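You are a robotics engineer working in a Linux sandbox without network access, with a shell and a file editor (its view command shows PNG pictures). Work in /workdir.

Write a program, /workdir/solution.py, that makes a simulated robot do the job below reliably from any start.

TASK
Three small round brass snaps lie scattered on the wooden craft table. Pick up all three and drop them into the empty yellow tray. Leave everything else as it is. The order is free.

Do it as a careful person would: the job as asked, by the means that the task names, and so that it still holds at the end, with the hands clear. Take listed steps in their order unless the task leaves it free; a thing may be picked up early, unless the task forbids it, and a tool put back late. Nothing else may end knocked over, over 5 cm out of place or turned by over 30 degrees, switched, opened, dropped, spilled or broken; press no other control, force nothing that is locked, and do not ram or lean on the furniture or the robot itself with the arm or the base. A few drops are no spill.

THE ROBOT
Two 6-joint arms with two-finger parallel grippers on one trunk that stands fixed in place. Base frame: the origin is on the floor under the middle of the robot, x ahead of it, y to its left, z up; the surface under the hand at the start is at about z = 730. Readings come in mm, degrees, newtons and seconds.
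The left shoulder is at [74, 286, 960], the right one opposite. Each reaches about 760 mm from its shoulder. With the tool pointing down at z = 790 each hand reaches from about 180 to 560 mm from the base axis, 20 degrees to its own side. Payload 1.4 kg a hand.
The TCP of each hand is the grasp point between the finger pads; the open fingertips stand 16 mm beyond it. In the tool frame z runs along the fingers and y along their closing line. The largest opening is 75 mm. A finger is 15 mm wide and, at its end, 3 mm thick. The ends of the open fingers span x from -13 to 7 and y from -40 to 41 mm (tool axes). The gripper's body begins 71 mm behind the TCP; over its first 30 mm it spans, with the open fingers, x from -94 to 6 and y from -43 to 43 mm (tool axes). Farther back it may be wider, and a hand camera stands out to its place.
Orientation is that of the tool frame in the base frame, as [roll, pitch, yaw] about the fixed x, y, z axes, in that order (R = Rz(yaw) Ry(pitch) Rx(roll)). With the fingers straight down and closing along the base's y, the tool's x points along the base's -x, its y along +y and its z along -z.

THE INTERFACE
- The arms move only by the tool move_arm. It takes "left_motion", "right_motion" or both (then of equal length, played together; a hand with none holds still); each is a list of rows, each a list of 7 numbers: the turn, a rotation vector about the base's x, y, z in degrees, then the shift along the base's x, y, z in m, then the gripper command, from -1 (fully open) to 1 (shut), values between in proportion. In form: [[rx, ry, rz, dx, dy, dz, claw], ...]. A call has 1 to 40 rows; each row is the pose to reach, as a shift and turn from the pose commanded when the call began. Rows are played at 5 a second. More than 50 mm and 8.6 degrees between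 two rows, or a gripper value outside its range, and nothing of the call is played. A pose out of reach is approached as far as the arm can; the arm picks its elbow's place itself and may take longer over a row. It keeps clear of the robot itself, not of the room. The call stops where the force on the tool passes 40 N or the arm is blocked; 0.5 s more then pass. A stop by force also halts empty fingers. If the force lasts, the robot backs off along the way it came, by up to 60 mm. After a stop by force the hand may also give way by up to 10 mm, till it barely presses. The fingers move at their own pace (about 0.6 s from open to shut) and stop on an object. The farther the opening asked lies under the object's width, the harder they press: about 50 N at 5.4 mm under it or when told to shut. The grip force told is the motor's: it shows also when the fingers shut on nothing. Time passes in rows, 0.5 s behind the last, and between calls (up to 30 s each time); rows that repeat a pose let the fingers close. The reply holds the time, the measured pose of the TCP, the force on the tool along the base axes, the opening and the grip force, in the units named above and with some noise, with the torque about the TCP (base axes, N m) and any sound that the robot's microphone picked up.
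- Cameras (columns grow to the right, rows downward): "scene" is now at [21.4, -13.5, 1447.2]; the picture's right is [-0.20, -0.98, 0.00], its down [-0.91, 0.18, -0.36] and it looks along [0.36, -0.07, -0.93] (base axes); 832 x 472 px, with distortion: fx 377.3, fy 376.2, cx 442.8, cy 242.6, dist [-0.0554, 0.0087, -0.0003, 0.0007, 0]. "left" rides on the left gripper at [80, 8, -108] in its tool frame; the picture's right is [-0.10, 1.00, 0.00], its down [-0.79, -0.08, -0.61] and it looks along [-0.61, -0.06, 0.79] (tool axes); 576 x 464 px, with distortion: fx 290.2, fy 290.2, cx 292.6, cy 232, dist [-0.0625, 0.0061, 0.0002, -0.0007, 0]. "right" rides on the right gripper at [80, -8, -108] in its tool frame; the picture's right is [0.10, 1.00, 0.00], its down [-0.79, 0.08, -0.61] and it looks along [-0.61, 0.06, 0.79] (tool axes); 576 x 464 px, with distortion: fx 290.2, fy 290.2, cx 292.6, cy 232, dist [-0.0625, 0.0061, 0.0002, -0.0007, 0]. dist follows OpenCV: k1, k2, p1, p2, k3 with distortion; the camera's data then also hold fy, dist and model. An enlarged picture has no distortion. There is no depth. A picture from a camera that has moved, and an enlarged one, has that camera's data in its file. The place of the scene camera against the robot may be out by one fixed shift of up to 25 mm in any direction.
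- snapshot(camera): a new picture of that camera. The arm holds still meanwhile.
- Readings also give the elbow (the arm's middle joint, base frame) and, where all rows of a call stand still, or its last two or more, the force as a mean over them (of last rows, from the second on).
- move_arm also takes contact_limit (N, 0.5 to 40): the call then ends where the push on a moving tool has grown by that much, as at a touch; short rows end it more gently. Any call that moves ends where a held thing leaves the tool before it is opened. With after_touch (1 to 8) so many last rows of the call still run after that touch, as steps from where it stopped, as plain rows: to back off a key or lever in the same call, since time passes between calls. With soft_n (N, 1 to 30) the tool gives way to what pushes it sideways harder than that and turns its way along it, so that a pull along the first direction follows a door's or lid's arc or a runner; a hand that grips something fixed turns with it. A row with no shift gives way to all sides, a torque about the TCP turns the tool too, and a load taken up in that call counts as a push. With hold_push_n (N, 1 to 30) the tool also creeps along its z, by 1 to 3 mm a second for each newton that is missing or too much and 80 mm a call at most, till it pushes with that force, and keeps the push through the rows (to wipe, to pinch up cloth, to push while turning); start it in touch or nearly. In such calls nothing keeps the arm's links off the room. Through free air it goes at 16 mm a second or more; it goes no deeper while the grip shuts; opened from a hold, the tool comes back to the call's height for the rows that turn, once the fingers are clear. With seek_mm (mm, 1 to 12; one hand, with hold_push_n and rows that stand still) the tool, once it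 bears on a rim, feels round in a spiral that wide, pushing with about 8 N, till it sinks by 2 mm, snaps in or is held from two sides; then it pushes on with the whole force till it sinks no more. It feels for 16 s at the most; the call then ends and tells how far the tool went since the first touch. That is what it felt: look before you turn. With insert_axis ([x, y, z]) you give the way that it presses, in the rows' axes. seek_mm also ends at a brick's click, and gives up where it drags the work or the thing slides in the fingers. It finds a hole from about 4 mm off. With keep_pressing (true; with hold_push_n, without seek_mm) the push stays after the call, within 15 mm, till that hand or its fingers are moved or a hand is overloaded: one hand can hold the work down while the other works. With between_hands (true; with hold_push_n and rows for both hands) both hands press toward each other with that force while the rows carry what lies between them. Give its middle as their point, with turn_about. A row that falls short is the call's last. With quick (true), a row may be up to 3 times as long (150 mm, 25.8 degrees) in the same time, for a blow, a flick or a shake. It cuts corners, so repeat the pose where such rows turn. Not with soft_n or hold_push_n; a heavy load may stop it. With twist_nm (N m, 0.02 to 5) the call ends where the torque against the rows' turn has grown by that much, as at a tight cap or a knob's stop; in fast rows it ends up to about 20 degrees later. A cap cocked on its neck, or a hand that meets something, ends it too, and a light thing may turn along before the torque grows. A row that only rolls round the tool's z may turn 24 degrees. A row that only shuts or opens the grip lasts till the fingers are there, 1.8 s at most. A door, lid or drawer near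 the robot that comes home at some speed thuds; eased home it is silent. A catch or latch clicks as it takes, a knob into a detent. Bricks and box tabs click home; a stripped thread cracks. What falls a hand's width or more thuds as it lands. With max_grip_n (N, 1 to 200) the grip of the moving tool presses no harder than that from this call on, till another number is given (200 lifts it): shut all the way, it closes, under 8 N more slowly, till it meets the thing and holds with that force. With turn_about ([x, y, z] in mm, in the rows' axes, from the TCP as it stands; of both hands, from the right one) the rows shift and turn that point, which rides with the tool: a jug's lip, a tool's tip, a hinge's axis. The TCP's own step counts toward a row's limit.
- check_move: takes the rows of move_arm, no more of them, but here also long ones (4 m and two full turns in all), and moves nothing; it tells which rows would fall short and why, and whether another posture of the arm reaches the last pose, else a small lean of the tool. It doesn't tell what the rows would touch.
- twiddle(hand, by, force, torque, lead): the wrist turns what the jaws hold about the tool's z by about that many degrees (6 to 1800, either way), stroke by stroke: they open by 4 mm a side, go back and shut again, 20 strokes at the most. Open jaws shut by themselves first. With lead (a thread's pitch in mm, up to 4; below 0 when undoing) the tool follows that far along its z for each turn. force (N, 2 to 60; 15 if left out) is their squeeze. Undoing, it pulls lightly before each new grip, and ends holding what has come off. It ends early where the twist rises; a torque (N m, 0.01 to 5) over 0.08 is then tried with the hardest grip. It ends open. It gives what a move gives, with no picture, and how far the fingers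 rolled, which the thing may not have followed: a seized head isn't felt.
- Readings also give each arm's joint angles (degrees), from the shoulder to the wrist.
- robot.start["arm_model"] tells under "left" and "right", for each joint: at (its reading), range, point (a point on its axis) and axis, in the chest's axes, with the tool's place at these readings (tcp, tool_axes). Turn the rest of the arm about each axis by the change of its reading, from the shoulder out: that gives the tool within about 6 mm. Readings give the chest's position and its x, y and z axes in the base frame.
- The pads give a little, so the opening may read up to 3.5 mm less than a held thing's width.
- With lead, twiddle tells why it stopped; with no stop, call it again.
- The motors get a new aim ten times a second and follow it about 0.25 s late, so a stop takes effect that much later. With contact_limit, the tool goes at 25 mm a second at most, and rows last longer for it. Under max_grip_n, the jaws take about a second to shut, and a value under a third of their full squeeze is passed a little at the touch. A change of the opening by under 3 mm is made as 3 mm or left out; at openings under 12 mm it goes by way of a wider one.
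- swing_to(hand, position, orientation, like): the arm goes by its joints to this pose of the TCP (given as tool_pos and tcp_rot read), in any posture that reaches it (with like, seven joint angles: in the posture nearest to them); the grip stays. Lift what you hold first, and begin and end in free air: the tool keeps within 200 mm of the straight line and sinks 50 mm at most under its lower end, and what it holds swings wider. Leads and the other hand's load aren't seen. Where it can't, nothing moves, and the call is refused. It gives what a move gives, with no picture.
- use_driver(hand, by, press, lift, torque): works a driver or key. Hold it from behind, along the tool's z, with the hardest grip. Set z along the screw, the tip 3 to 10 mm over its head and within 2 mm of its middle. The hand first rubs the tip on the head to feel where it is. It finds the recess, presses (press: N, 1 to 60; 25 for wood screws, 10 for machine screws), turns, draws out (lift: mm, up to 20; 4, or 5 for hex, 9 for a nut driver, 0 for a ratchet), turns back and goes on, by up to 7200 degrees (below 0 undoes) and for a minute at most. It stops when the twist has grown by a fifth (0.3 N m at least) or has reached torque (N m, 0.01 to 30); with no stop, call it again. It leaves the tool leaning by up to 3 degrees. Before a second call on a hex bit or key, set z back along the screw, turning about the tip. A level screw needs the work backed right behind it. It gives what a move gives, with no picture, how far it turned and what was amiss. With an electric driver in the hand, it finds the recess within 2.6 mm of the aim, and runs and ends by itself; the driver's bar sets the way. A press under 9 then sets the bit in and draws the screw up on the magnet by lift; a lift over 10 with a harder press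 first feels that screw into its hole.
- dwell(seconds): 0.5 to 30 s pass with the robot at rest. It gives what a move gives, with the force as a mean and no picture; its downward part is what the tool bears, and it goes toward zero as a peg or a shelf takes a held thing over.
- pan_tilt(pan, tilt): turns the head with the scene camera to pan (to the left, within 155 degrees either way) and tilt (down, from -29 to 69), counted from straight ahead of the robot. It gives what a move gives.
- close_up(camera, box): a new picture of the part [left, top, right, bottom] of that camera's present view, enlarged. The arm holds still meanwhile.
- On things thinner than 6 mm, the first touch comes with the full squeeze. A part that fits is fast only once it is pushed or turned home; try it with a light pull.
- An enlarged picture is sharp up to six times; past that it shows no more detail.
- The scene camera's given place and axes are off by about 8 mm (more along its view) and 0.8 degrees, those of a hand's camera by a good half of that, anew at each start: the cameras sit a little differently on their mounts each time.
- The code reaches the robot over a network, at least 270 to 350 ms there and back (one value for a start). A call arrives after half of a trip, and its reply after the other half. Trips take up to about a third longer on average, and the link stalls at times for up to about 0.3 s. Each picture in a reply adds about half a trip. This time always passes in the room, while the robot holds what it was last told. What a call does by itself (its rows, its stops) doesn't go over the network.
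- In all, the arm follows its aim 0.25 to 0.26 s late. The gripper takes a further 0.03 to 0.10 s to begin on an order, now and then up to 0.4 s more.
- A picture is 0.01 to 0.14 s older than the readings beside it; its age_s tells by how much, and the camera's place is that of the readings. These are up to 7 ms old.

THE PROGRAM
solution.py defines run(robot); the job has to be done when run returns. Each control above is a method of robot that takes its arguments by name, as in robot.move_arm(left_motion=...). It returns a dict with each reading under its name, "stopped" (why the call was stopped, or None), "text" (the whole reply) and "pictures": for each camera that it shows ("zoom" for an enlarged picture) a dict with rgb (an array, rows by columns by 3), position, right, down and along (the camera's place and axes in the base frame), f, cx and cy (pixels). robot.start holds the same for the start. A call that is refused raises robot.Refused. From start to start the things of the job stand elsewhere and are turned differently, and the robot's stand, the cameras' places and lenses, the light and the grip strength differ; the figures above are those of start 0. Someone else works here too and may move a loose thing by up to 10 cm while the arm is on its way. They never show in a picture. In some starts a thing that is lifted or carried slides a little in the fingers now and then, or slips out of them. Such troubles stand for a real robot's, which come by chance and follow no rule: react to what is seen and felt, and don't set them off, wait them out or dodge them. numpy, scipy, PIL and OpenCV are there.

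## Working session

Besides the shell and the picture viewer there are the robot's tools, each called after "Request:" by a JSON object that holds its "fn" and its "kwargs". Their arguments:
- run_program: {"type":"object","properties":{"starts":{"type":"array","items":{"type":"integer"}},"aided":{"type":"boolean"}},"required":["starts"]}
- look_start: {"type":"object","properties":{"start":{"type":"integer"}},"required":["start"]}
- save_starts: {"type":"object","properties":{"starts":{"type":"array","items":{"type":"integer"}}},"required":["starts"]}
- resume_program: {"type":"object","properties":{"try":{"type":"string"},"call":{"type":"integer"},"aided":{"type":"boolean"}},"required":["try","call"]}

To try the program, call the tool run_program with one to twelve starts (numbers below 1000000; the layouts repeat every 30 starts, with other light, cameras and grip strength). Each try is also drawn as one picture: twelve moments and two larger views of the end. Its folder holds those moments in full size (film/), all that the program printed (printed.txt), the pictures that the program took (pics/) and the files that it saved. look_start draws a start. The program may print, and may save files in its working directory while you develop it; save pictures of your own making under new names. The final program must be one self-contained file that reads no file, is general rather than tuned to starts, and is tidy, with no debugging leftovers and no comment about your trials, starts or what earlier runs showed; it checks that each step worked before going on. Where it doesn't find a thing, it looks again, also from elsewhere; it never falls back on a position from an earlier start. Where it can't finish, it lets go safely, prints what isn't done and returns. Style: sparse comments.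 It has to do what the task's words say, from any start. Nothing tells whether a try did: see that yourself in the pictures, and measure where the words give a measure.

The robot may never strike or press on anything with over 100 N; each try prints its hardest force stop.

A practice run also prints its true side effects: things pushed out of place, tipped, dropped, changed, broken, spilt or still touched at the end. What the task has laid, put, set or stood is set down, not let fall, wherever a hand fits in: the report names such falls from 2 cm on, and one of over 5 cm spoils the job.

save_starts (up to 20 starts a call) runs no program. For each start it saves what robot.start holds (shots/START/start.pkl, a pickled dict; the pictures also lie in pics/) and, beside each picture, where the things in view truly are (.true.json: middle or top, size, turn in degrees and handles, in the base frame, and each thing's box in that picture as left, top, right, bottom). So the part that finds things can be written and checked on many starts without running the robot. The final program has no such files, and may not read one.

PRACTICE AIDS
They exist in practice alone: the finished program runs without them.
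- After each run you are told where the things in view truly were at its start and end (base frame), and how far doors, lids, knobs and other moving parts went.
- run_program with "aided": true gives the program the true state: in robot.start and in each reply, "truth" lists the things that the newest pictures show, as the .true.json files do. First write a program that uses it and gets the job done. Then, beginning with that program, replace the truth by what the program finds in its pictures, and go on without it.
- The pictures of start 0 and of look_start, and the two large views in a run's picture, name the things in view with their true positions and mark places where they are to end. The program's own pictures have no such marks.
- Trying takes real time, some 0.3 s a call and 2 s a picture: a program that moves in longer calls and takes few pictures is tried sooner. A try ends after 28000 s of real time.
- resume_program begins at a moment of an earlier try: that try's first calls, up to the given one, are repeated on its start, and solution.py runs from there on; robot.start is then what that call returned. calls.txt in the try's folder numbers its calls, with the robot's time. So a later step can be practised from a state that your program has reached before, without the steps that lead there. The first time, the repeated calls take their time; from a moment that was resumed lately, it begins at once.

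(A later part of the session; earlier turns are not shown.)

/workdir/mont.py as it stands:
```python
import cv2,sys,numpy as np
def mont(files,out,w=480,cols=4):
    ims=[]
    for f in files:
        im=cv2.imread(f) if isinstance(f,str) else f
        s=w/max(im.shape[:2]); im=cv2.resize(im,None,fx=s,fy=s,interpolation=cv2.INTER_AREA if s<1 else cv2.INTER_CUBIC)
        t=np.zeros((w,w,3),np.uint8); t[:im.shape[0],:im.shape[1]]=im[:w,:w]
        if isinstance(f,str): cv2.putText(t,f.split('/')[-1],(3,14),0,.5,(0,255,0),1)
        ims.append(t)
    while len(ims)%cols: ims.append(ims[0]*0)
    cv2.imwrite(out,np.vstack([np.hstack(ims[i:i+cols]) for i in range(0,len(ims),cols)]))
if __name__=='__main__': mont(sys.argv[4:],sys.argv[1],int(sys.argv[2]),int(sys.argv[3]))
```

```bash
cd /workdir && wc -l src.py && cat src.py
```

```text
771 src.py
"""Pick the three brass snaps off the table and put them into the yellow tray."""
from collections import namedtuple

import cv2
import numpy as np
from scipy.ndimage import gaussian_filter1d, map_coordinates
from scipy.optimize import least_squares
from scipy.spatial.transform import Rotation

# Lengths are in mm, angles in degrees and forces in N.
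SNAP_COUNT, SNAP_R, SNAP_H = 3, 11.8, 4.0
TRAY_SIZE, TRAY_H, TRAY_FLOOR, TRAY_CORNER = np.array([140.0, 110.0]), 25.0, 4.0, 7.0
TABLE_Z, TABLE_AREA = 730.0, ((200, -620), (780, 620))

TIP_X, TIP_Z, TIP_OUT = 6.0, 16.0, 1.7
FULL_OPENING, PICK_OPENING, RELEASE_OPENING = 75.0, 38.0, 32.0
SOFT_GRIP, FIRM_GRIP, TABLE_PUSH = 7.0, 25.0, 1.5
HOVER, CARRY, RELEASE, SIGHT_HEIGHTS = 95.0, 42.0, 5.0, (65.0, 40.0, 20.0)
TILTS = (10, 15, 20, 25, 30, 35, 40)
JOINT_LAGS = np.array([[-0.12, -0.75, -0.5, -0.2, -0.15, -0.12], [0.12, 0.55, 0.2, 0.35, 0.18, 0.25]])
JOINT_STIFFNESS = np.array([1400.0, 1400.0, 1400.0, 175.0, 175.0, 175.0])
LEAST_ELBOW = 40.0
HEAD_POSES = ((0, 58), (30, 55), (-30, 55), (0, 42))
ROUNDS = 14
UP = np.array([0.0, 0.0, 1.0])
#D TRACE = {}

Tray = namedtuple("Tray", "xy angle z")
Survey = namedtuple("Survey", "snaps tray inside plan")
Grasp = namedtuple("Grasp", "hand xy heading tilt")


class Setback(Exception):
    """A step did not work out; the table has to be looked at anew."""


def length(v):
    return np.linalg.norm(v, axis=-1)


def planar_turn(angle):
    c, s = np.cos(np.radians(angle)), np.sin(np.radians(angle))
    return np.array([[c, -s], [s, c]])


def lean(angles):
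    """A small turn about the base's x and y."""
    return Rotation.from_rotvec([*angles, 0], degrees=True).as_matrix()


def tool_rotation(heading, tilt):
    """Fingers down, leaning toward the heading by the tilt, with a level closing line."""
    return Rotation.from_euler("ZY", [heading, -tilt], degrees=True).as_matrix() @ np.diag([-1.0, 1.0, -1.0])


def pinch_point(tilt):
    """The point at table level (tool axes) over which the fingertips cover most of a snap's wall."""
    ahead = np.interp(tilt, [10, 20, 40], [6.5, 5.0, 3.5])
    t = np.radians(tilt)
    return np.array([TIP_X - ahead * np.cos(t), 0.0, TIP_Z + ahead * np.sin(t)])


# ---------------------------------------------------------------- seeing

class View:
    """A picture with its camera; `blind` marks what the gripper hides."""

    def __init__(self, pic):
        self.rgb = np.asarray(pic["rgb"], np.float32)
        self.blind = np.zeros(self.rgb.shape[:2], np.uint8)
        self.origin = np.array(pic["position"], float)
        self.axes = np.array([pic["right"], pic["down"], pic["along"]], float)
        self.focal = np.array([pic["f"], pic.get("fy", pic["f"])], float)
        self.centre = np.array([pic["cx"], pic["cy"]], float)
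        self.radial = np.array(pic.get("dist", [0, 0]), float)[:2]
        self.size = np.array(self.rgb.shape[1::-1])

    def _stretch(self, xy):
        r2 = np.minimum((xy ** 2).sum(-1, keepdims=True), 3.0)
        return 1 + self.radial[0] * r2 + self.radial[1] * r2 ** 2

    def project(self, points):
        c = (np.asarray(points, float) - self.origin) @ self.axes.T
        xy = c[..., :2] / np.maximum(c[..., 2:], 1e-3)
        return xy * self._stretch(xy) * self.focal + self.centre

    def rays(self, pixels):
        seen = xy = (np.asarray(pixels, float) - self.centre) / self.focal
        for _ in range(6):
            xy = seen / self._stretch(xy)
        return xy @ self.axes[:2] + self.axes[2]

    def box(self, points, margin):
        uv = self.project(points).reshape(-1, 2)
        low = np.clip(uv.min(0) - margin, 0, self.size - 40)
        high = np.clip(uv.max(0) + margin, low + 39, self.size)
        return [int(v) for v in (*low, *high)]

    def turn_about(self, point, turn):
        self.origin = point + turn @ (self.origin - point)
        self.axes = self.axes @ turn.T


def level_hits(origin, rays, z):
    return origin[:2] + rays[:, :2] * ((z - origin[2]) / rays[:, 2:])


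def sample(image, pixels, order=1):
    return map_coordinates(image, [pixels[..., 1], pixels[..., 0]], order=order, mode="nearest")


def yellowness(rgb):
    """High on brass and yellow, and the same on lit and on shaded wood."""
    log = np.log(rgb + 8.0)
    return 2 * log[..., 1] - log[..., 0] - log[..., 2]


def wood_colour(rgb):
    px = rgb.reshape(-1, 3)[::5] + 8.0
    rg, gb = np.log(px[:, 0] / px[:, 1]), np.log(px[:, 1] / px[:, 2])
    like = (rg > 0.03) & (rg < 0.55) & (gb > 0.12) & (gb - rg < 0.45) & (px[:, 0] > 60)
    return np.median(px[like], axis=0) - 8.0 if like.sum() > 50 else np.array([170.0, 135.0, 90.0])


def wood_and_gold(rgb):
    """Where a picture shows wood, and how much more golden than wood it is elsewhere."""
    wood = wood_colour(rgb)
    yellow = yellowness(rgb) - yellowness(wood)
    shade = np.log((rgb + 8.0) / (wood + 8.0))
    warmth = shade[..., 0] - shade[..., 2]
    is_wood = (abs(yellow) < 0.16) & (warmth > -0.25) & (warmth < 0.6) & (shade[..., 0] > -1.3)
    return is_wood, yellow * ((yellow > 0.16) & (rgb[..., 0] > 0.9 * rgb[..., 1]))


def disc(radius):
    n = int(np.ceil(radius))
    return (np.hypot(*np.mgrid[-n:n + 1, -n:n + 1]) <= radius).astype(np.uint8)


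def ring(inner, outer):
    whole, hole = disc(outer), disc(inner)
    return whole - np.pad(hole, (len(whole) - len(hole)) // 2)


def morph(mask, operation, radius):
    return cv2.morphologyEx(mask.astype(np.uint8), operation, disc(radius)) > 0


def local_mean(image, kernel):
    weights = (kernel / kernel.sum()).astype(np.float32)
    return cv2.filter2D(image.astype(np.float32), -1, weights, borderType=cv2.BORDER_CONSTANT)


class Plan:
    """A picture redrawn from above on a level plane; rows run along x and columns along y."""

    def __init__(self, view, low, high, z, cell):
        self.low, self.cell = np.array(low, float), cell
        x, y = np.meshgrid(np.arange(low[0], high[0], cell), np.arange(low[1], high[1], cell), indexing="ij")
        self.xy = np.dstack([x, y])
        uv = view.project(np.dstack([x, y, np.full(x.shape, z)])).clip(-9, 9999).astype(np.float32)
        self.seen = cv2.remap(1 - view.blind, uv, None, cv2.INTER_NEAREST) > 0
        self.rgb = cv2.remap(cv2.GaussianBlur(view.rgb, (0, 0), 0.7), uv, None, cv2.INTER_LINEAR)
        self.wood, self.gold = (layer * self.seen for layer in wood_and_gold(self.rgb))

    def at(self, image, xy):
        return sample(image, (xy - self.low)[..., ::-1] / self.cell)

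    def peaks(self, score, least):
        """The score's peaks, best first and at least most of a snap's width apart."""
        found = []
        cells = np.argwhere((score > least) & (score == cv2.dilate(score, disc(8 / self.cell))))
        for i, j in sorted(cells, key=lambda ij: -score[ij[0], ij[1]]):
            if all(length(self.xy[i, j] - xy) > 17 for xy in found):
                found.append(self.xy[i, j])
        return found

    def snap_spots(self, least):
        """Brass spots of a snap's size that lie on wood; wide yellow things are left out."""
        core, around = disc(10 / self.cell), ring(16 / self.cell, 22 / self.cell)
        wide = morph(morph(self.gold > 0, cv2.MORPH_CLOSE, 2 / self.cell), cv2.MORPH_OPEN, 19 / self.cell)
        strength = np.clip(self.gold / 0.5, 0, 1) * ~morph(wide, cv2.MORPH_DILATE, 3 / self.cell)
        score = local_mean(strength, core) - 1.3 * local_mean(strength, around)
        on_wood = local_mean(self.wood, around) / np.maximum(local_mean(self.seen, around), 0.5)
        return self.peaks(score * (on_wood > 0.4), least)


def plan_around(view, xy, half, z, cell):
    return Plan(view, xy[:2] - half, xy[:2] + half, z, cell)


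def fit_snap(view, guess):
    """A snap's top face as a level circle: its middle, the lean that the view needs, and the rim's agreement."""
    soft, wood = cv2.GaussianBlur(view.rgb, (0, 0), 1.0), wood_colour(view.rgb)
    tint = soft / wood @ [-0.5, 1.0, -0.5]
    yellow = np.clip(yellowness(soft) - yellowness(wood), 0, 0.5)
    angle = np.linspace(0, 2 * np.pi, 96, endpoint=False)
    spokes = np.c_[np.cos(angle), np.sin(angle), 0 * angle]
    toward = (view.origin - guess)[:2] / length((view.origin - guess)[:2])
    # The snap's wall shows on the side toward the camera, so that side counts only once the fit is close.
    clean = spokes[:, :2] @ toward < 0.7

    def rim_rays(p, span):
        radii = SNAP_R + np.arange(-span - 2, span + 2, 0.1)
        uv = view.project(p[:3] + radii[:, None] * spokes[:, None] @ lean(p[3:]))
        total = np.cumsum(sample(yellow, uv), axis=1)
        inside = (total[:, 20:-20] - total[:, 10:-30]) / 10
        step = inside - 1.5 * (total[:, 39:-1] - total[:, 20:-20]) / 19
        use = clean & (step.max(1) > 0.08)
        near = abs(np.arange(len(radii)) - (step.argmax(1) + 20)[:, None]) <= 4
        slope = -gaussian_filter1d(sample(tint, uv), 1.5, axis=1, order=1)
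        if span < 1:
            wall = gaussian_filter1d(sample(soft[..., 0], uv), 1.5, axis=1, order=1)
            slope[~clean], near[~clean] = abs(wall[~clean]), abs(radii - SNAP_R) < span
            use |= ~clean & (inside.max(1) > 0.15)
        return view.rays(uv[np.arange(len(uv)), np.where(near, slope, -np.inf).argmax(1)][use])

    def errors(p, rays, expected, weight):
        turn = lean(p[3:])
        rim = length(level_hits(turn @ (view.origin - p[:3]), rays @ turn.T, 0)) - SNAP_R
        return np.r_[rim, weight * (p[3:] - expected)]

    best, best_score = (np.array(guess, float), np.zeros(2), 0.0), 0.0
    for pitch in (0, -3, 3, -6, 6):
        p = np.r_[guess, planar_turn(90) @ toward * pitch]
        for span, weight in ((5.0, 30), (2.5, 30), (0.7, 0.1), (0.7, 0.1)):
            rays = rim_rays(p, span)
            if len(rays) < 24:
                break
            fit = least_squares(errors, p, args=(rays, p[3:], weight), loss="cauchy", f_scale=0.25, ftol=1e-4)
            p, rim = fit.x, fit.fun[:-2]
        else:
            score = np.exp(-(rim / 0.35) ** 2).sum() - 0.05 * length(p[3:]) ** 2
            if score > best_score:
                best, best_score = (p[:3], p[3:], (abs(rim) < 0.5).sum() / len(spokes)), score
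    return best


def find_camera_shift(view, tcp, rot, opening):
    """How far a hand's camera sits from its told place (tool axes), from where it sees the fingertips."""
    soft, wood = cv2.GaussianBlur(view.rgb, (0, 0), 1.0), wood_colour(view.rgb)
    dark = (soft[..., 0] < 0.62 * wood[0]) & (yellowness(soft) < yellowness(wood) + 0.25)
    labels = cv2.connectedComponents(morph(dark, cv2.MORPH_OPEN, 2).astype(np.uint8))[1]
    origin = (view.origin - tcp) @ rot
    tips = []
    for side in (-1, 1):
        shank = np.array([[0, side * (opening / 2 + out), -14] for out in range(-2, 16)])
        under = sample(labels, view.project(tcp + shank @ rot.T), order=0)
        if not under.any():
            return None
        rays = view.rays(np.argwhere(labels == np.bincount(under[under > 0]).argmax())[:, ::-1]) @ rot
        flat = level_hits(origin, rays, TIP_Z)
        end = flat[flat[:, 0] > flat[:, 0].max() - 2.0]
        if not 1.5 < np.ptp(end[:, 1]) < 5.5:
            return None
        tips.append([end[:, 0].max(), end[:, 1].mean(), TIP_Z])
    gap = np.diff(tips, axis=0)[0]
    if abs(gap[0]) > 1.5 or gap[1] <= opening / 2:
        return None
    shift = [TIP_X, 0, TIP_Z] - (opening + 2 * TIP_OUT) / gap[1] * (np.mean(tips, axis=0) - origin) - origin
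    return shift if length(shift) < 22 else None


def tray_offset(tray, xy):
    """How far a point lies outside the tray's rim; negative inside."""
    beyond = abs((xy - tray.xy) @ planar_turn(tray.angle)) - TRAY_SIZE / 2 + TRAY_CORNER
    return length(np.maximum(beyond, 0)) + np.minimum(beyond.max(-1), 0) - TRAY_CORNER


def fit_tray(view, guess):
    """The box whose outline is the outer border between yellow and wood in the picture."""
    wood, gold = wood_and_gold(cv2.GaussianBlur(view.rgb, (0, 0), 0.7))
    labels = cv2.connectedComponents(morph(gold > 0.4, cv2.MORPH_OPEN, 2).astype(np.uint8))[1]
    spread = np.mgrid[-35:36:10, -35:36:10].reshape(2, -1).T + guess.xy
    under = sample(labels, view.project(np.c_[spread, np.full(len(spread), guess.z + TRAY_H)]), order=0)
    yellow = np.isin(labels, under[under > 0])
    if not yellow.any():
        return None
    hull = cv2.polylines(view.blind * 0, [cv2.convexHull(np.argwhere(yellow)[:, ::-1].astype(np.int32))], True, 1, 9)
    border = yellow & ~morph(yellow, cv2.MORPH_ERODE, 1) & morph(wood, cv2.MORPH_DILATE, 3) & (hull > view.blind)
    rays = view.rays(np.argwhere(border)[:, ::-1])
    rays = rays[rays[:, 2] < -0.1]
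    if len(rays) < 40:
        return None
    rays = rays[::len(rays) // 200 + 1]

    def errors(p):
        hits = np.array([level_hits(view.origin, rays, p[3] + h) for h in np.linspace(0, TRAY_H, 6)])
        return np.r_[tray_offset(Tray(p[:2], *p[2:]), hits).min(0), 0.3 * (p[3] - guess.z)]

    start, play = np.r_[guess.xy, guess.angle, guess.z], np.array([70, 70, 360, 12])
    fits = [least_squares(errors, start + [0, 0, turn, 0], bounds=(start - play, start + play), loss="soft_l1",
                          max_nfev=30) for turn in (0, 45, 90, 135)]
    best = min(fits, key=lambda fit: fit.cost)
    #D print('      tray fit', best.x, round(np.mean(abs(best.fun) < 3), 2), [round(f.cost) for f in fits])
    return Tray(best.x[:2], *best.x[2:]) if np.mean(abs(best.fun) < 6) > 0.7 else None


def find_tray(view, low, high, table_z):
    """The yellow rectangle of the tray's size, of which a part may be hidden."""
    plan = Plan(view, low, high, table_z + TRAY_H - 5, 2.5)
    yellow = plan.gold > 0.3
    evidence = yellow.astype(np.float32) - plan.wood
    grid = np.dstack(np.mgrid[-42:43, -42:43]) * plan.cell
    best, tray = -np.inf, None
    for angle in range(0, 180, 10):
        offset = tray_offset(Tray(np.zeros(2), angle, table_z), grid)
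        kernel = 2.0 * (offset < 0) - (offset < 12)
        score = cv2.filter2D(evidence, -1, kernel.astype(np.float32), borderType=cv2.BORDER_CONSTANT)
        if score.max() > best:
            best, tray = score.max(), Tray(plan.xy.reshape(-1, 2)[score.argmax()], angle, table_z)
    within = tray_offset(tray, plan.xy) < 0
    if yellow[within].sum() * plan.cell ** 2 < 0.35 * TRAY_SIZE.prod() or plan.wood[within].mean() > 0.2:
        return None
    return tray


def snaps_in_tray(view, tray):
    """Where snaps lie on the tray's floor, from its middle: discs with a sharp step to brighter yellow all round."""
    plan = plan_around(view, tray.xy, 100, tray.z + TRAY_FLOOR + SNAP_H, 1.0)
    log = np.log(cv2.GaussianBlur(plan.rgb, (0, 0), 0.8) + 4)
    bright = 3 * log[..., 1] - 2 * log[..., 0]
    steps = [plan.at(bright, plan.xy + 15.5 * spoke) - plan.at(bright, plan.xy + 6 * spoke)
             for spoke in (planar_turn(angle)[0] for angle in range(0, 360, 15))]
    score = local_mean(np.percentile(steps, 40, axis=0), disc(1.5)) * (tray_offset(tray, plan.xy) < -SNAP_R)
< truncated lines 328-463 >
        windup = np.cross(last[3], last[0] - last[2]) @ (-push * UP) / JOINT_STIFFNESS
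        pushing = self.chain.forward(goal + lead + windup)
        self.play(line(self.aim, first, 40) + line(first, last, step) + line(last, pushing, 5))

    def bring(self, local, target, rot, step, push=0.0):
        """Steer a point of the tool to a target, with the tool truly turned by rot."""
        self.steer(target - rot @ local, self.slant(target).T @ rot, step, push)

    def grip(self, opening, force=FIRM_GRIP):
        self.play([self.aim] * 3, opening, max_grip_n=force)

    def rise(self, height):
        """Go straight up till the fingertips are this far above the table."""
        for _ in range(3):
            missing = self.table_z + height - self.point([TIP_X, 0, TIP_Z])[2]
            if missing < 4:
                return
            self.steer(self.pos + missing * UP, self.rot, 12)

    def stand_by(self, ahead, aside):
        xy = self.shoulder + [ahead, np.copysign(aside, self.shoulder[1])]
        self.travel(np.r_[xy, TABLE_Z + 205], tool_rotation(self.bearing(xy), 0))

    def park(self):
        if not self.parked:
            self.rise(HOVER - 25)
            self.stand_by(260, 190)
            self.parked = True

    def close_up(self, points):
        """A close-up of the fingertips and of some points (tool axes)."""
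        box = self.mount.box([[-6, 26, 5], [-6, -26, 5], *points], 20)
        return View(self.robot.close_up(camera=self.side, box=box)["pictures"]["zoom"])

    def calibrate(self):
        """Find where the camera sits, from the fingertips seen against bare wood."""
        shifts = []
        for ahead, aside in ((310, 60), (310, 130), (270, 100), (340, 0), (350, 100), (260, 190)):
            self.stand_by(ahead, aside)
            shift = find_camera_shift(self.close_up([[18, 0, 16]]), self.pos, self.rot, self.opening)
            #D print('   shift', self.side, shift)
            if shift is not None:
                shifts.append(shift)
                self.camera_shift = np.median(shifts, axis=0)
                if sum(length(np.array(shifts) - self.camera_shift) < 0.8) > 1:
                    return

    def corrected(self, view):
        view.origin = view.origin + self.rot @ self.camera_shift
        view.turn_about(self.pos, self.slant(self.pos))
        return view

    def look(self):
        view = self.corrected(View(self.robot.snapshot(camera=self.side)["pictures"][self.side]))
        half = [[9, self.opening / 2 + 6, 18], [9, self.opening / 2 + 22, -35], [9, 46, -62], [-110, 46, -62]]
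        outline = view.project([self.point(np.multiply(p, [1, side, 1])) for side in (1, -1) for p in half[::side]])
        cv2.fillPoly(view.blind, [outline[[3, 2, 1, 0, 7, 6, 5, 4]].clip(-5000, 5000).astype(np.int32)], 1)
        return view

    def look_closely(self, target):
        spot = (target - self.pos) @ self.slant(self.pos) @ self.rot
        return self.corrected(self.close_up([spot + d for d in ([22, 0, 0], [0, 22, 0], [0, -22, 0])]))


# ---------------------------------------------------------------- choosing a grasp

def room_map(plan, snaps):
    """The distance to the nearest thing that stands on the wood, snaps and small stains aside."""
    other = plan.seen & ~plan.wood
    for xy in snaps:
        other &= length(plan.xy - xy) > SNAP_R + 7
    other = morph(other, cv2.MORPH_OPEN, 3 / plan.cell)
    _, labels, stats, _ = cv2.connectedComponentsWithStats(other.astype(np.uint8))
    large = (stats[:, cv2.CC_STAT_AREA] * plan.cell ** 2 > 700)[labels] & other
    distance = [cv2.distanceTransform(mask.astype(np.uint8), cv2.DIST_L2, 5) for mask in (~large, large)]
    return np.minimum(distance[0] - distance[1], 200) * plan.cell


def footprint(tilt, height):
    """The parts of the fingers and of the camera that come lower than a height, from the snap (heading 0)."""
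    fingers = [[x, side * (PICK_OPENING / 2 + out), TIP_Z - back]
               for back in (0, 3, 8, 15, 22, 30, 40, 50) for x in np.linspace(TIP_X, -6.5 - 0.93 * back, 5)
               for out in (0, 3 + 0.3 * back) for side in (-1, 1)]
    camera = [[97, y, -95] for y in (-30, 0, 30)]
    points = (np.array(fingers + camera) - pinch_point(tilt)) @ tool_rotation(0, tilt).T
    return points[points[:, 2] < height, :2]


def sight_line(tilt):
    """The places over which the camera's view of the snap passes below the height of the tray's rim."""
    reach = (TRAY_H - SNAP_H) * np.tan(np.radians(25 + tilt))
    return np.array([[-SNAP_R - d, 0.0] for d in np.linspace(0, reach, 5)])


def choose_grasp(hands, plan, snaps, extra_cost):
    """The snap, hand and pose that leave the fingers most room and strain the arm least, or None."""
    room, options = room_map(plan, snaps), []
    for tilt in TILTS:
        shapes = footprint(tilt, TRAY_H + 12), footprint(tilt, SNAP_H + 1), sight_line(tilt)
        for hand, xy, twist in ((h, xy, t) for h in hands for xy in snaps for t in range(-100, 101, 10)):
            grasp = Grasp(hand, xy, hand.bearing(xy) + twist, tilt)
            low, lowest, sight = (xy + shape @ planar_turn(grasp.heading).T for shape in shapes)
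            gaps = [plan.at(room, low).min() - 4, max(plan.at(room, sight).min(), -8) + 8]
            gaps += [length(lowest - other).min() - SNAP_R for other in snaps if other is not xy]
            cost = sum(0.15 * max(10 - gap, 0) ** 2 for gap in gaps) + 0.1 * tilt + 0.04 * abs(twist)
            options.append((cost + extra_cost(grasp), grasp))
    options.sort(key=lambda option: option[0])
    return next((g for cost, g in options if cost < np.inf and g.hand.reaches(g.xy, g.heading, g.tilt)), None)


def failure_cost(grasp, failures):
    return sum(3 + 4 * (g.hand is grasp.hand and abs(g.heading - grasp.heading) < 15)
               for g in failures if length(g.xy - grasp.xy) < 40)


def first_choice(hands, survey, failures):
    detour = {hand: 40 * (hand.tilt_for(survey.tray.xy, TILTS[-1]) is None) for hand in hands}
    return choose_grasp(hands, survey.plan, survey.snaps, lambda g: (
        failure_cost(g, failures) + detour[g.hand] + 0.01 * length(g.xy - g.hand.shoulder)))


# ---------------------------------------------------------------- picking

def hover(grasp, failures):
    """Go above the snap and settle the grasp from the hand's own picture, since things may have moved."""
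    hand, rot = grasp.hand, tool_rotation(grasp.heading, grasp.tilt)
    hand.travel(np.r_[grasp.xy, hand.table_z + HOVER] - rot @ pinch_point(grasp.tilt), hand.slant(grasp.xy).T @ rot)
    plan = plan_around(hand.look(), grasp.xy, 170, hand.table_z + SNAP_H, 1.0)

    def change(g):
        shift = length(g.xy - grasp.xy)
        turn = 0.03 * abs(g.heading - grasp.heading)
        return failure_cost(g, failures) + 0.1 * shift + turn if shift < 70 else np.inf

    settled = choose_grasp([hand], plan, plan.snap_spots(0.3), change)
    if settled is None:
        raise Setback("the snap is not where it was seen")
    return settled


def approach(grasp):
    """Come down in stages, measuring the snap against the fingertips; gives its foot and the line of sight."""
    hand, rot, pinch = grasp.hand, tool_rotation(grasp.heading, grasp.tilt), pinch_point(grasp.tilt)
    top, stage = np.r_[grasp.xy, hand.table_z + SNAP_H], 0
    for _ in range(len(SIGHT_HEIGHTS) + 2):
        hand.bring(pinch, top + (SIGHT_HEIGHTS[stage] - SNAP_H) * UP, rot, 12)
        view, leeway = hand.look_closely(top), 14 if stage else 30
        spots = plan_around(view, top, 60, top[2], 0.75).snap_spots(0.2)
        spot = min(spots, key=lambda xy: length(xy - top[:2]), default=None)
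        if spot is None or length(spot - top[:2]) > leeway:
            raise Setback("the snap has gone from under the hand")
        top[:2] = spot
        seen, turn, agreement = fit_snap(view, top)
        #D print('   sight', SIGHT_HEIGHTS[stage], seen, round(agreement, 2), 'slant', hand.arm_slant + turn @ planar_turn(hand.bearing(hand.pos)))
        if agreement < 0.62 or abs(seen[2] - top[2]) > leeway:
            continue
        local = (seen - hand.pos) @ hand.slant(hand.pos)
        hand.arm_slant = np.clip(hand.arm_slant + 0.7 * turn @ planar_turn(hand.bearing(hand.pos)), -9, 9)
        top = hand.pos + hand.slant(hand.pos) @ local
        hand.table_z = top[2] - SNAP_H
        stage += 1
        if stage == len(SIGHT_HEIGHTS):
            return top - SNAP_H * UP, seen - view.origin
    raise Setback("the thing under the hand does not look like a snap")


def touch_down(grasp, foot, sight):
    """Rest the fingertips lightly on the table on both sides of the snap."""
    hand, rot, pinch = grasp.hand, tool_rotation(grasp.heading, grasp.tilt), pinch_point(grasp.tilt)
    for _ in range(4):
        hand.bring(pinch, foot + 8 * UP, rot, 5)
        hand.bring(pinch, foot, rot, 2, TABLE_PUSH)
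        error = hand.point(pinch) - foot
        along, across = error[:2] @ planar_turn(grasp.heading)
        #D print('   touch', np.array([along, across, error[2]]), hand.readings[hand.side + '_contact_force'])
        #D TRACE['foot'] = foot
        if error[2] > 9:
            raise Setback("the fingers met something above the table")
        if abs(error[2]) > 3:
            # The table is nearer or farther than the snap's size suggested.
            foot = foot + sight * error[2] / sight[2]
            hand.table_z = foot[2]
        elif abs(along) < 3 and abs(across) < 4.5:
            return
        hand.rise(16)
    raise Setback("the fingers do not settle beside the snap")


def pick(grasp):
    hand = grasp.hand
    touch_down(grasp, *approach(grasp))
    hand.grip(0, SOFT_GRIP)
    #D print('   soft', hand.opening, end=' ')
    hand.grip(0)
    #D e = hand.point(pinch_point(grasp.tilt)) - TRACE['foot']; print('shut', hand.opening, hand.readings[hand.side + '_finger_force'], e[:2] @ planar_turn(grasp.heading), round(e[2], 1))
    if not hand.holds_snap():
        raise Setback("the fingers shut without the snap")
    hand.rise(CARRY)


# ---------------------------------------------------------------- putting down

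def free_slot(tray, taken):
    """A place in the tray that is clear of its walls and of the snaps already there."""
    slots = np.array([[x, y] for x in (-26, 26, -13, 13, 0) for y in (-12, 12, 0)]) @ planar_turn(tray.angle).T
    return tray.xy + max(slots, key=lambda slot: min([36] + [length(slot - other) for other in taken]))


def carry(grasp, xy):
    """Take the held snap above a place; gives the tool's rotation there."""
    hand = grasp.hand
    tilt = hand.tilt_for(xy, grasp.tilt)
    if tilt is None:
        raise Setback(f"the place is out of the {hand.side} arm's reach")
    rot = tool_rotation(hand.bearing(xy), tilt)
    hand.bring(pinch_point(grasp.tilt), np.r_[xy, hand.table_z + CARRY], rot, 25)
    if not hand.holds_snap():
        raise Setback("the snap slipped out")
    return rot


def set_down(grasp, floor, rot):
    hand, pinch = grasp.hand, pinch_point(grasp.tilt)
    hand.bring(pinch, floor + RELEASE * UP, rot, 6)
    #D print('   down', hand.point(pinch) - floor, hand.opening)
    if hand.point(pinch)[2] > floor[2] + RELEASE + 9:
        raise Setback("the fingers met something on the way down")
    hand.grip(RELEASE_OPENING)
    hand.rise(HOVER - 25)


def deliver(grasp, survey):
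    hand = grasp.hand
    xy = survey.tray.xy - 25 * planar_turn(hand.bearing(survey.tray.xy))[:, 0]
    for _ in range(5):
        rot = carry(grasp, xy)
        view = hand.look()
        tray = find_tray(view, xy - 240, xy + 240, hand.table_z)
        tray = tray and fit_tray(view, tray)
        if tray is None:
            raise Setback("the tray is not under the hand")
        turn = (tray.angle - survey.tray.angle + 90) % 180 - 90
        taken = [planar_turn(turn) @ offset for offset in survey.inside]
        xy = free_slot(tray._replace(angle=survey.tray.angle + turn), taken)
        #D xy = tray.xy + planar_turn(survey.tray.angle % 180 + turn) @ [[-26, -12], [26, -12], [0, 12]][3 - len(survey.snaps)]
        #D print('   over tray', hand.point(pinch_point(grasp.tilt)), xy, round(hand.table_z, 1))
        if length(xy - hand.point(pinch_point(grasp.tilt))[:2]) < 8:
            return set_down(grasp, np.r_[xy, tray.z + TRAY_FLOOR], rot)
    raise Setback("the hand does not settle over the tray")


def set_aside(grasp, hands, survey):
    """Put the held snap on a bare part of the table where both hands can get at it."""
    plan = survey.plan
    strain = np.max([length(plan.xy - hand.shoulder) for hand in hands], axis=0)
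    room = np.min([room_map(plan, survey.snaps)] + [length(plan.xy - xy) for xy in survey.snaps], axis=0)
    xy = plan.xy.reshape(-1, 2)[np.argmin(strain + 10 * np.maximum(75 - room, 0) + 999 * ~plan.wood)]
    grasp.hand.rise(CARRY)
    set_down(grasp, np.r_[xy, grasp.hand.table_z], carry(grasp, xy))


# ---------------------------------------------------------------- the job

def scene_close_up(robot, view, xy, half):
    corners = [[xy[0] + a * half, xy[1] + b * half, TABLE_Z + 10] for a in (-1, 1) for b in (-1, 1)]
    return View(robot.close_up(camera="scene", box=view.box(corners, 3))["pictures"]["zoom"])


def survey_table(robot):
    view = View(robot.snapshot(camera="scene")["pictures"]["scene"])
    plan = Plan(view, *TABLE_AREA, TABLE_Z + SNAP_H / 2, 1.5)
    tray = find_tray(view, *TABLE_AREA, TABLE_Z)
    snaps = [xy for xy in plan.snap_spots(0.5) if tray is None or tray_offset(tray, xy) > 5]
    inside = []
    if tray is not None:
        zoom = scene_close_up(robot, view, tray.xy, 100)
        tray = fit_tray(zoom, tray) or tray
        inside = snaps_in_tray(zoom, tray)
    return Survey(snaps, tray, inside, plan)


def run(robot):
    readings = dict(robot.start)
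    hands = [Hand(robot, side, readings) for side in ("left", "right")]
    readings.update(robot.pan_tilt(pan=0, tilt=58))
    failures = []
    for hand in hands:
        hand.calibrate()
    for _ in range(ROUNDS):
        for hand in hands:
            hand.park()
        survey = survey_table(robot)
        #D print('survey', np.array(survey.snaps).tolist(), len(survey.inside))
        if not survey.snaps:
            break
        grasp = first_choice(hands, survey, failures)
        if grasp is None:
            break
        #D print('grasp', grasp.hand.side, grasp.xy, round(grasp.heading - grasp.hand.bearing(grasp.xy)), grasp.tilt, end=' ')
        try:
            grasp = hover(grasp, failures)
            #D print('->', grasp.xy, round(grasp.heading - grasp.hand.bearing(grasp.xy)), grasp.tilt)
            pick(grasp)
            deliver(grasp, survey)
        except Setback as trouble:
            print("Trying again:", trouble)
            failures.append(grasp)
            if grasp.hand.holds_snap():
                set_aside(grasp, hands, survey)
            grasp.hand.grip(PICK_OPENING)
```

```bash
cd /workdir && ls runs | tail -30 && cat build.py && cat t10.py && cat res.py
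```

```text
003_start0
004_start0
005_start0
006_start0
006_start11
007_start0
007_start11
008_start0
008_start11
008_start21
008_start5
009_start1
009_start2
009_start21
009_start3
009_start4
009_start5
import sys,re
s=open('src.py').read()
if 'final' in sys.argv:
    s=re.sub(r'(?m)^ *#D .*\n','',s)
else:
    if len(sys.argv)>1: s+=open(sys.argv[1]).read()
    s=re.sub(r'(?m)^( *)#D (.*)$',lambda m:m[1]+m[2].replace('print(','DP('),s)+'''

import pickle, time
np.set_printoptions(precision=1, suppress=True, linewidth=200)
_run = run
def DP(*a, **k):
    with open('dbg.txt', 'a') as f: _print(*a, **k, file=f)
import builtins; _print = builtins.print
def print(*a): _print(*a); DP(*a)
class _Log:
    def __init__(s, robot): s.r = robot; s.start = robot.start; s.Refused = robot.Refused; s.log = [('start', {}, robot.start)]
    def __getattr__(s, n):
        def f(**k):
            r = getattr(s.r, n)(**k); s.log.append((n, k, r)); return r
        return f
def run(robot):
    L = _Log(robot)
    try: _run(L)
    finally: pickle.dump(L.log, open('log.pkl', 'wb')); pickle.dump(TRACE, open('trace.pkl', 'wb'))
'''
open('solution.py','w').write(s)
import pickle,numpy as np,cv2,sys,glob
import solution as S
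from solution import *
from mont import mont
S.DP=lambda *a,**k:None
ims=[]
for d in sorted(sum([glob.glob(f'runs/{a}_*') for a in sys.argv[1:]],[])):
    L=pickle.load(open(d+'/log.pkl','rb'));out=[]
    for i,(n,k,r) in enumerate(L):
        if n=='snapshot' and k['camera']=='scene': v=View(r['pictures']['scene']);first=True
        if n=='close_up' and k['camera']=='scene' and first:
            first=False
            z=View(r['pictures']['zoom']);t=find_tray(v,*TABLE_AREA,730.);t=fit_tray(z,t) or t
            sn=snaps_in_tray(z,t);plan,red,score=TRACE['in']
            out.append([round(100*float(plan.at(score,p[None])[0])) for p in plan.peaks(score,.05)][:4])
    print(d[5:],out)
    ims+=[plan.rgb[::-1,::-1,::-1].astype(np.uint8),np.dstack([np.clip(red[::-1,::-1]*850,0,255).astype(np.uint8)]*3)]

mont(ims[-24:],'pics/m.png',190,8)
import sys,re,glob
for d in sorted(glob.glob(f'runs/{sys.argv[1]}_*')):
    t=open(d+'/dbg.txt').read()
    if len(sys.argv)>2 and sys.argv[2] not in d: continue
    print('==',d)
    for l in t.splitlines():
        if len(sys.argv)>2 or not re.match(r' +(sight|tray fit|over tray)',l): print(l[:170])
```

```bash
cd /workdir && sed -n 318,470p src.py; cat mont.py
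```

```text
def snaps_in_tray(view, tray):
    """Where snaps lie on the tray's floor, from its middle: discs with a sharp step to brighter yellow all round."""
    plan = plan_around(view, tray.xy, 100, tray.z + TRAY_FLOOR + SNAP_H, 1.0)
    log = np.log(cv2.GaussianBlur(plan.rgb, (0, 0), 0.8) + 4)
    bright = 3 * log[..., 1] - 2 * log[..., 0]
    steps = [plan.at(bright, plan.xy + 15.5 * spoke) - plan.at(bright, plan.xy + 6 * spoke)
             for spoke in (planar_turn(angle)[0] for angle in range(0, 360, 15))]
    score = local_mean(np.percentile(steps, 40, axis=0), disc(1.5)) * (tray_offset(tray, plan.xy) < -SNAP_R)
    #D TRACE['in'] = plan, score * .3, score
    return [xy - tray.xy for xy in plan.peaks(score, 0.3)]


# ---------------------------------------------------------------- moving

class Chain:
    """An arm's kinematics."""

    def __init__(self, model, chest):
        self.real = [i for i, axis in enumerate(model["axis"]) if np.any(axis)]
        self.home, self.limits = np.array(model["at"])[self.real], np.array(model["range"])[self.real]
        self.points, self.axes = np.array(model["point"])[self.real] + chest, np.array(model["axis"])[self.real]
        self.axes = self.axes / length(self.axes)[:, None]
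        self.tcp = np.array(model["tcp"]) + chest
        self.rot = Rotation.from_matrix(np.array(model["tool_axes"]).T).as_matrix()
        self.easy = self.limits + [10, -10]
        self.easy[2, 0] = LEAST_ELBOW

    def forward(self, joints):
        """The tool's place and rotation, and each joint's place and axis."""
        rot, shift, points, axes = np.eye(3), np.zeros(3), [], []
        turns = Rotation.from_rotvec(self.axes * (joints - self.home)[:, None], degrees=True).as_matrix()
        for point, axis, turn in zip(self.points, self.axes, turns):
            points.append(rot @ point + shift)
            axes.append(rot @ axis)
            shift, rot = shift + rot @ (point - turn @ point), rot @ turn
        return rot @ self.tcp + shift, rot @ self.rot, np.array(points), np.array(axes)

    def solve(self, tcp, rot, joints, limits):
        """The joint angles for a pose, or None."""
        for _ in range(25):
            at, facing, points, axes = self.forward(joints)
            error = np.r_[tcp - at, 200 * Rotation.from_matrix(rot @ facing.T).as_rotvec()]
            if length(error) < 0.03:
                return joints
            jacobian = np.r_[np.cross(axes, at - points).T, 200 * axes.T]
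            step = np.degrees(jacobian.T @ np.linalg.solve(jacobian @ jacobian.T + 25 * np.eye(6), error))
            joints = np.clip(joints + step * 25 / max(25, abs(step).max()), *limits.T)
        return None

    def reaches(self, tcp, rot):
        return self.solve(tcp, rot, self.home, self.easy) is not None


def line(start, end, step):
    """Poses along the straight line between two poses, without the first."""
    shift, turn = end[0] - start[0], Rotation.from_matrix(end[1] @ start[1].T).as_rotvec()
    count = int(np.clip(np.ceil(max(length(shift) / step, np.degrees(length(turn)) / 6)), 1, 32))
    return [(start[0] + shift * share, Rotation.from_rotvec(turn * share).as_matrix() @ start[1])
            for share in np.arange(1, count + 1) / count]


class Hand:
    """One arm with its gripper and camera. `readings` is shared and holds the newest reply."""

    def __init__(self, robot, side, readings):
        self.robot, self.side, self.readings = robot, side, readings
        self.chain = Chain(robot.start["arm_model"][side], np.array(robot.start["chest position"]))
        self.shoulder = self.chain.points[0, :2]
        self.aim, self.aim_opening = (self.pos, self.rot), self.opening
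        self.mount = View(robot.start["pictures"][side])
        self.mount.origin = (self.mount.origin - self.pos) @ self.rot
        self.mount.axes = self.mount.axes @ self.rot
        self.camera_shift = np.zeros(3)
        self.arm_slant = np.zeros(2)
        self.table_z = TABLE_Z
        self.parked = False

    @property
    def pos(self):
        return np.array(self.readings[self.side + "_tool_pos"], float)

    @property
    def rot(self):
        return Rotation.from_euler("xyz", self.readings[self.side + "_tcp_rot"], degrees=True).as_matrix()

    @property
    def opening(self):
        return self.readings[self.side + "_opening"]

    def holds_snap(self):
        return 15 < self.opening < 2 * SNAP_R + 3 and self.readings[self.side + "_finger_force"] > SOFT_GRIP

    def bearing(self, place):
        d = place[:2] - self.shoulder
        return np.degrees(np.arctan2(d[1], d[0]))

    def slant(self, place):
        """The lean of the tool that the readings miss; it swings round with the arm."""
        return lean(planar_turn(self.bearing(place)) @ self.arm_slant)

    def point(self, local):
        return self.pos + self.slant(self.pos) @ self.rot @ local

    def reaches(self, xy, heading, tilt, margin=10.0):
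        if length(xy - self.shoulder) + margin > 500 + 4.5 * tilt:
            return False
        rot = tool_rotation(heading, tilt)
        tcp = np.r_[xy + margin * planar_turn(self.bearing(xy))[:, 0], TABLE_Z] - rot @ pinch_point(tilt)
        return all(self.chain.reaches(tcp + height * UP, self.slant(xy).T @ rot) for height in (0, HOVER))

    def tilt_for(self, xy, wanted):
        """The tilt nearest to the wanted one with which the hand gets to this place, or None."""
        order = sorted(TILTS, key=lambda tilt: abs(tilt - wanted))
        return next((tilt for tilt in order if self.reaches(xy, self.bearing(xy), tilt)), None)

    def joints_at(self, pos, rot):
        now = np.array(self.readings[self.side + "_joint angles"])[self.chain.real]
        joints = self.chain.solve(pos, rot, now, self.chain.limits + [-3, 3])
        if joints is None:
            raise Setback(f"the {self.side} arm cannot take the pose")
        return joints

    def play(self, poses, opening=None, **options):
        if opening is not None:
            self.aim_opening = opening
        claw = float(np.clip(1 - 2 * self.aim_opening / FULL_OPENING, -1, 1))
        rows = [[*Rotation.from_matrix(rot @ self.aim[1].T).as_rotvec(degrees=True).tolist(),
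                 *((pos - self.aim[0]) / 1000).tolist(), claw] for pos, rot in poses]
        self.parked = False
        self.readings.update(self.robot.move_arm(**{self.side + "_motion": rows}, **options))
        self.aim = poses[-1]
        if self.readings["stopped"]:
            self.aim = self.pos, self.rot
            raise Setback(f"the {self.side} arm was stopped: {self.readings['stopped']}")

    def travel(self, pos, rot):
        self.play(line(self.aim, (pos, rot), 40) + [(pos, rot)], PICK_OPENING)

    def steer(self, pos, rot, step, push=0.0):
        """Go straight to a pose, each joint aimed past its goal by what its friction keeps back."""
        start, goal = self.joints_at(self.pos, self.rot), self.joints_at(pos, rot)
        lead = np.where(goal > start, JOINT_LAGS[1], JOINT_LAGS[0]) * (abs(goal - start) > 0.06)
        first, last = self.chain.forward(start + lead), self.chain.forward(goal + lead)
        # The soft joints are wound up for a purely downward push, so that the fingertips do not skid.
        windup = np.cross(last[3], last[0] - last[2]) @ (-push * UP) / JOINT_STIFFNESS
        pushing = self.chain.forward(goal + lead + windup)
        self.play(line(self.aim, first, 40) + line(first, last, step) + line(last, pushing, 5))

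    def bring(self, local, target, rot, step, push=0.0):
        """Steer a point of the tool to a target, with the tool truly turned by rot."""
        self.steer(target - rot @ local, self.slant(target).T @ rot, step, push)

    def grip(self, opening, force=FIRM_GRIP):
import cv2,sys,numpy as np
def mont(files,out,w=480,cols=4):
    ims=[]
    for f in files:
        im=cv2.imread(f) if isinstance(f,str) else f
        s=w/max(im.shape[:2]); im=cv2.resize(im,None,fx=s,fy=s,interpolation=cv2.INTER_AREA if s<1 else cv2.INTER_CUBIC)
        t=np.zeros((w,w,3),np.uint8); t[:im.shape[0],:im.shape[1]]=im[:w,:w]
        if isinstance(f,str): cv2.putText(t,f.split('/')[-1],(3,14),0,.5,(0,255,0),1)
        ims.append(t)
    while len(ims)%cols: ims.append(ims[0]*0)
    cv2.imwrite(out,np.vstack([np.hstack(ims[i:i+cols]) for i in range(0,len(ims),cols)]))
if __name__=='__main__': mont(sys.argv[4:],sys.argv[1],int(sys.argv[2]),int(sys.argv[3]))
```

```bash
cd /workdir && python3 t10.py 009 008; python3 res.py 009
```

```text
008_start0 [[49, 27, 21, 17], [50, 29, 23, 19], [75, 49, 28, 25], [126, 75, 50, 29], [128, 73, 51, 29], [127, 73, 51, 29], [114, 76, 72, 54]]
008_start11 [[48, 21, 21, 9], [88, 48, 25, 19], [86, 48, 24, 19], [105, 87, 48, 23], [115, 105, 80, 48]]
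008_start21 []
008_start5 []
009_start1 [[33, 21, 18, 16], [92, 33, 20, 17], [133, 92, 31, 22], [128, 122, 92, 33]]
009_start2 [[33, 30, 17, 13], [32, 31, 17, 11], [111, 32, 29, 16], [111, 102, 32, 31], [107, 96, 70, 35]]
009_start21 [[27, 26, 20, 19], [74, 27, 27, 20], [131, 75, 35, 28], [126, 97, 60, 29]]
009_start3 [[40, 32, 29, 14], [69, 42, 35, 28], [84, 68, 37, 32], [98, 83, 77, 43]]
009_start4 [[73, 36, 24, 20], [113, 73, 36, 25], [113, 101, 67, 32], [112, 102, 67, 34], [110, 101, 71, 62]]
009_start5 [[28, 28, 24, 18], [26, 25, 22, 18], [83, 28, 25, 23], [138, 83, 28, 25], [138, 97, 72, 27]]Traceback (most recent call last):
  File "/workdir/res.py", line 3, in <module>
    t=open(d+'/dbg.txt').read()
      ~~~~^^^^^^^^^^^^^^
FileNotFoundError: [Errno 2] No such file or directory: 'runs/009_start1/dbg.txt'
```

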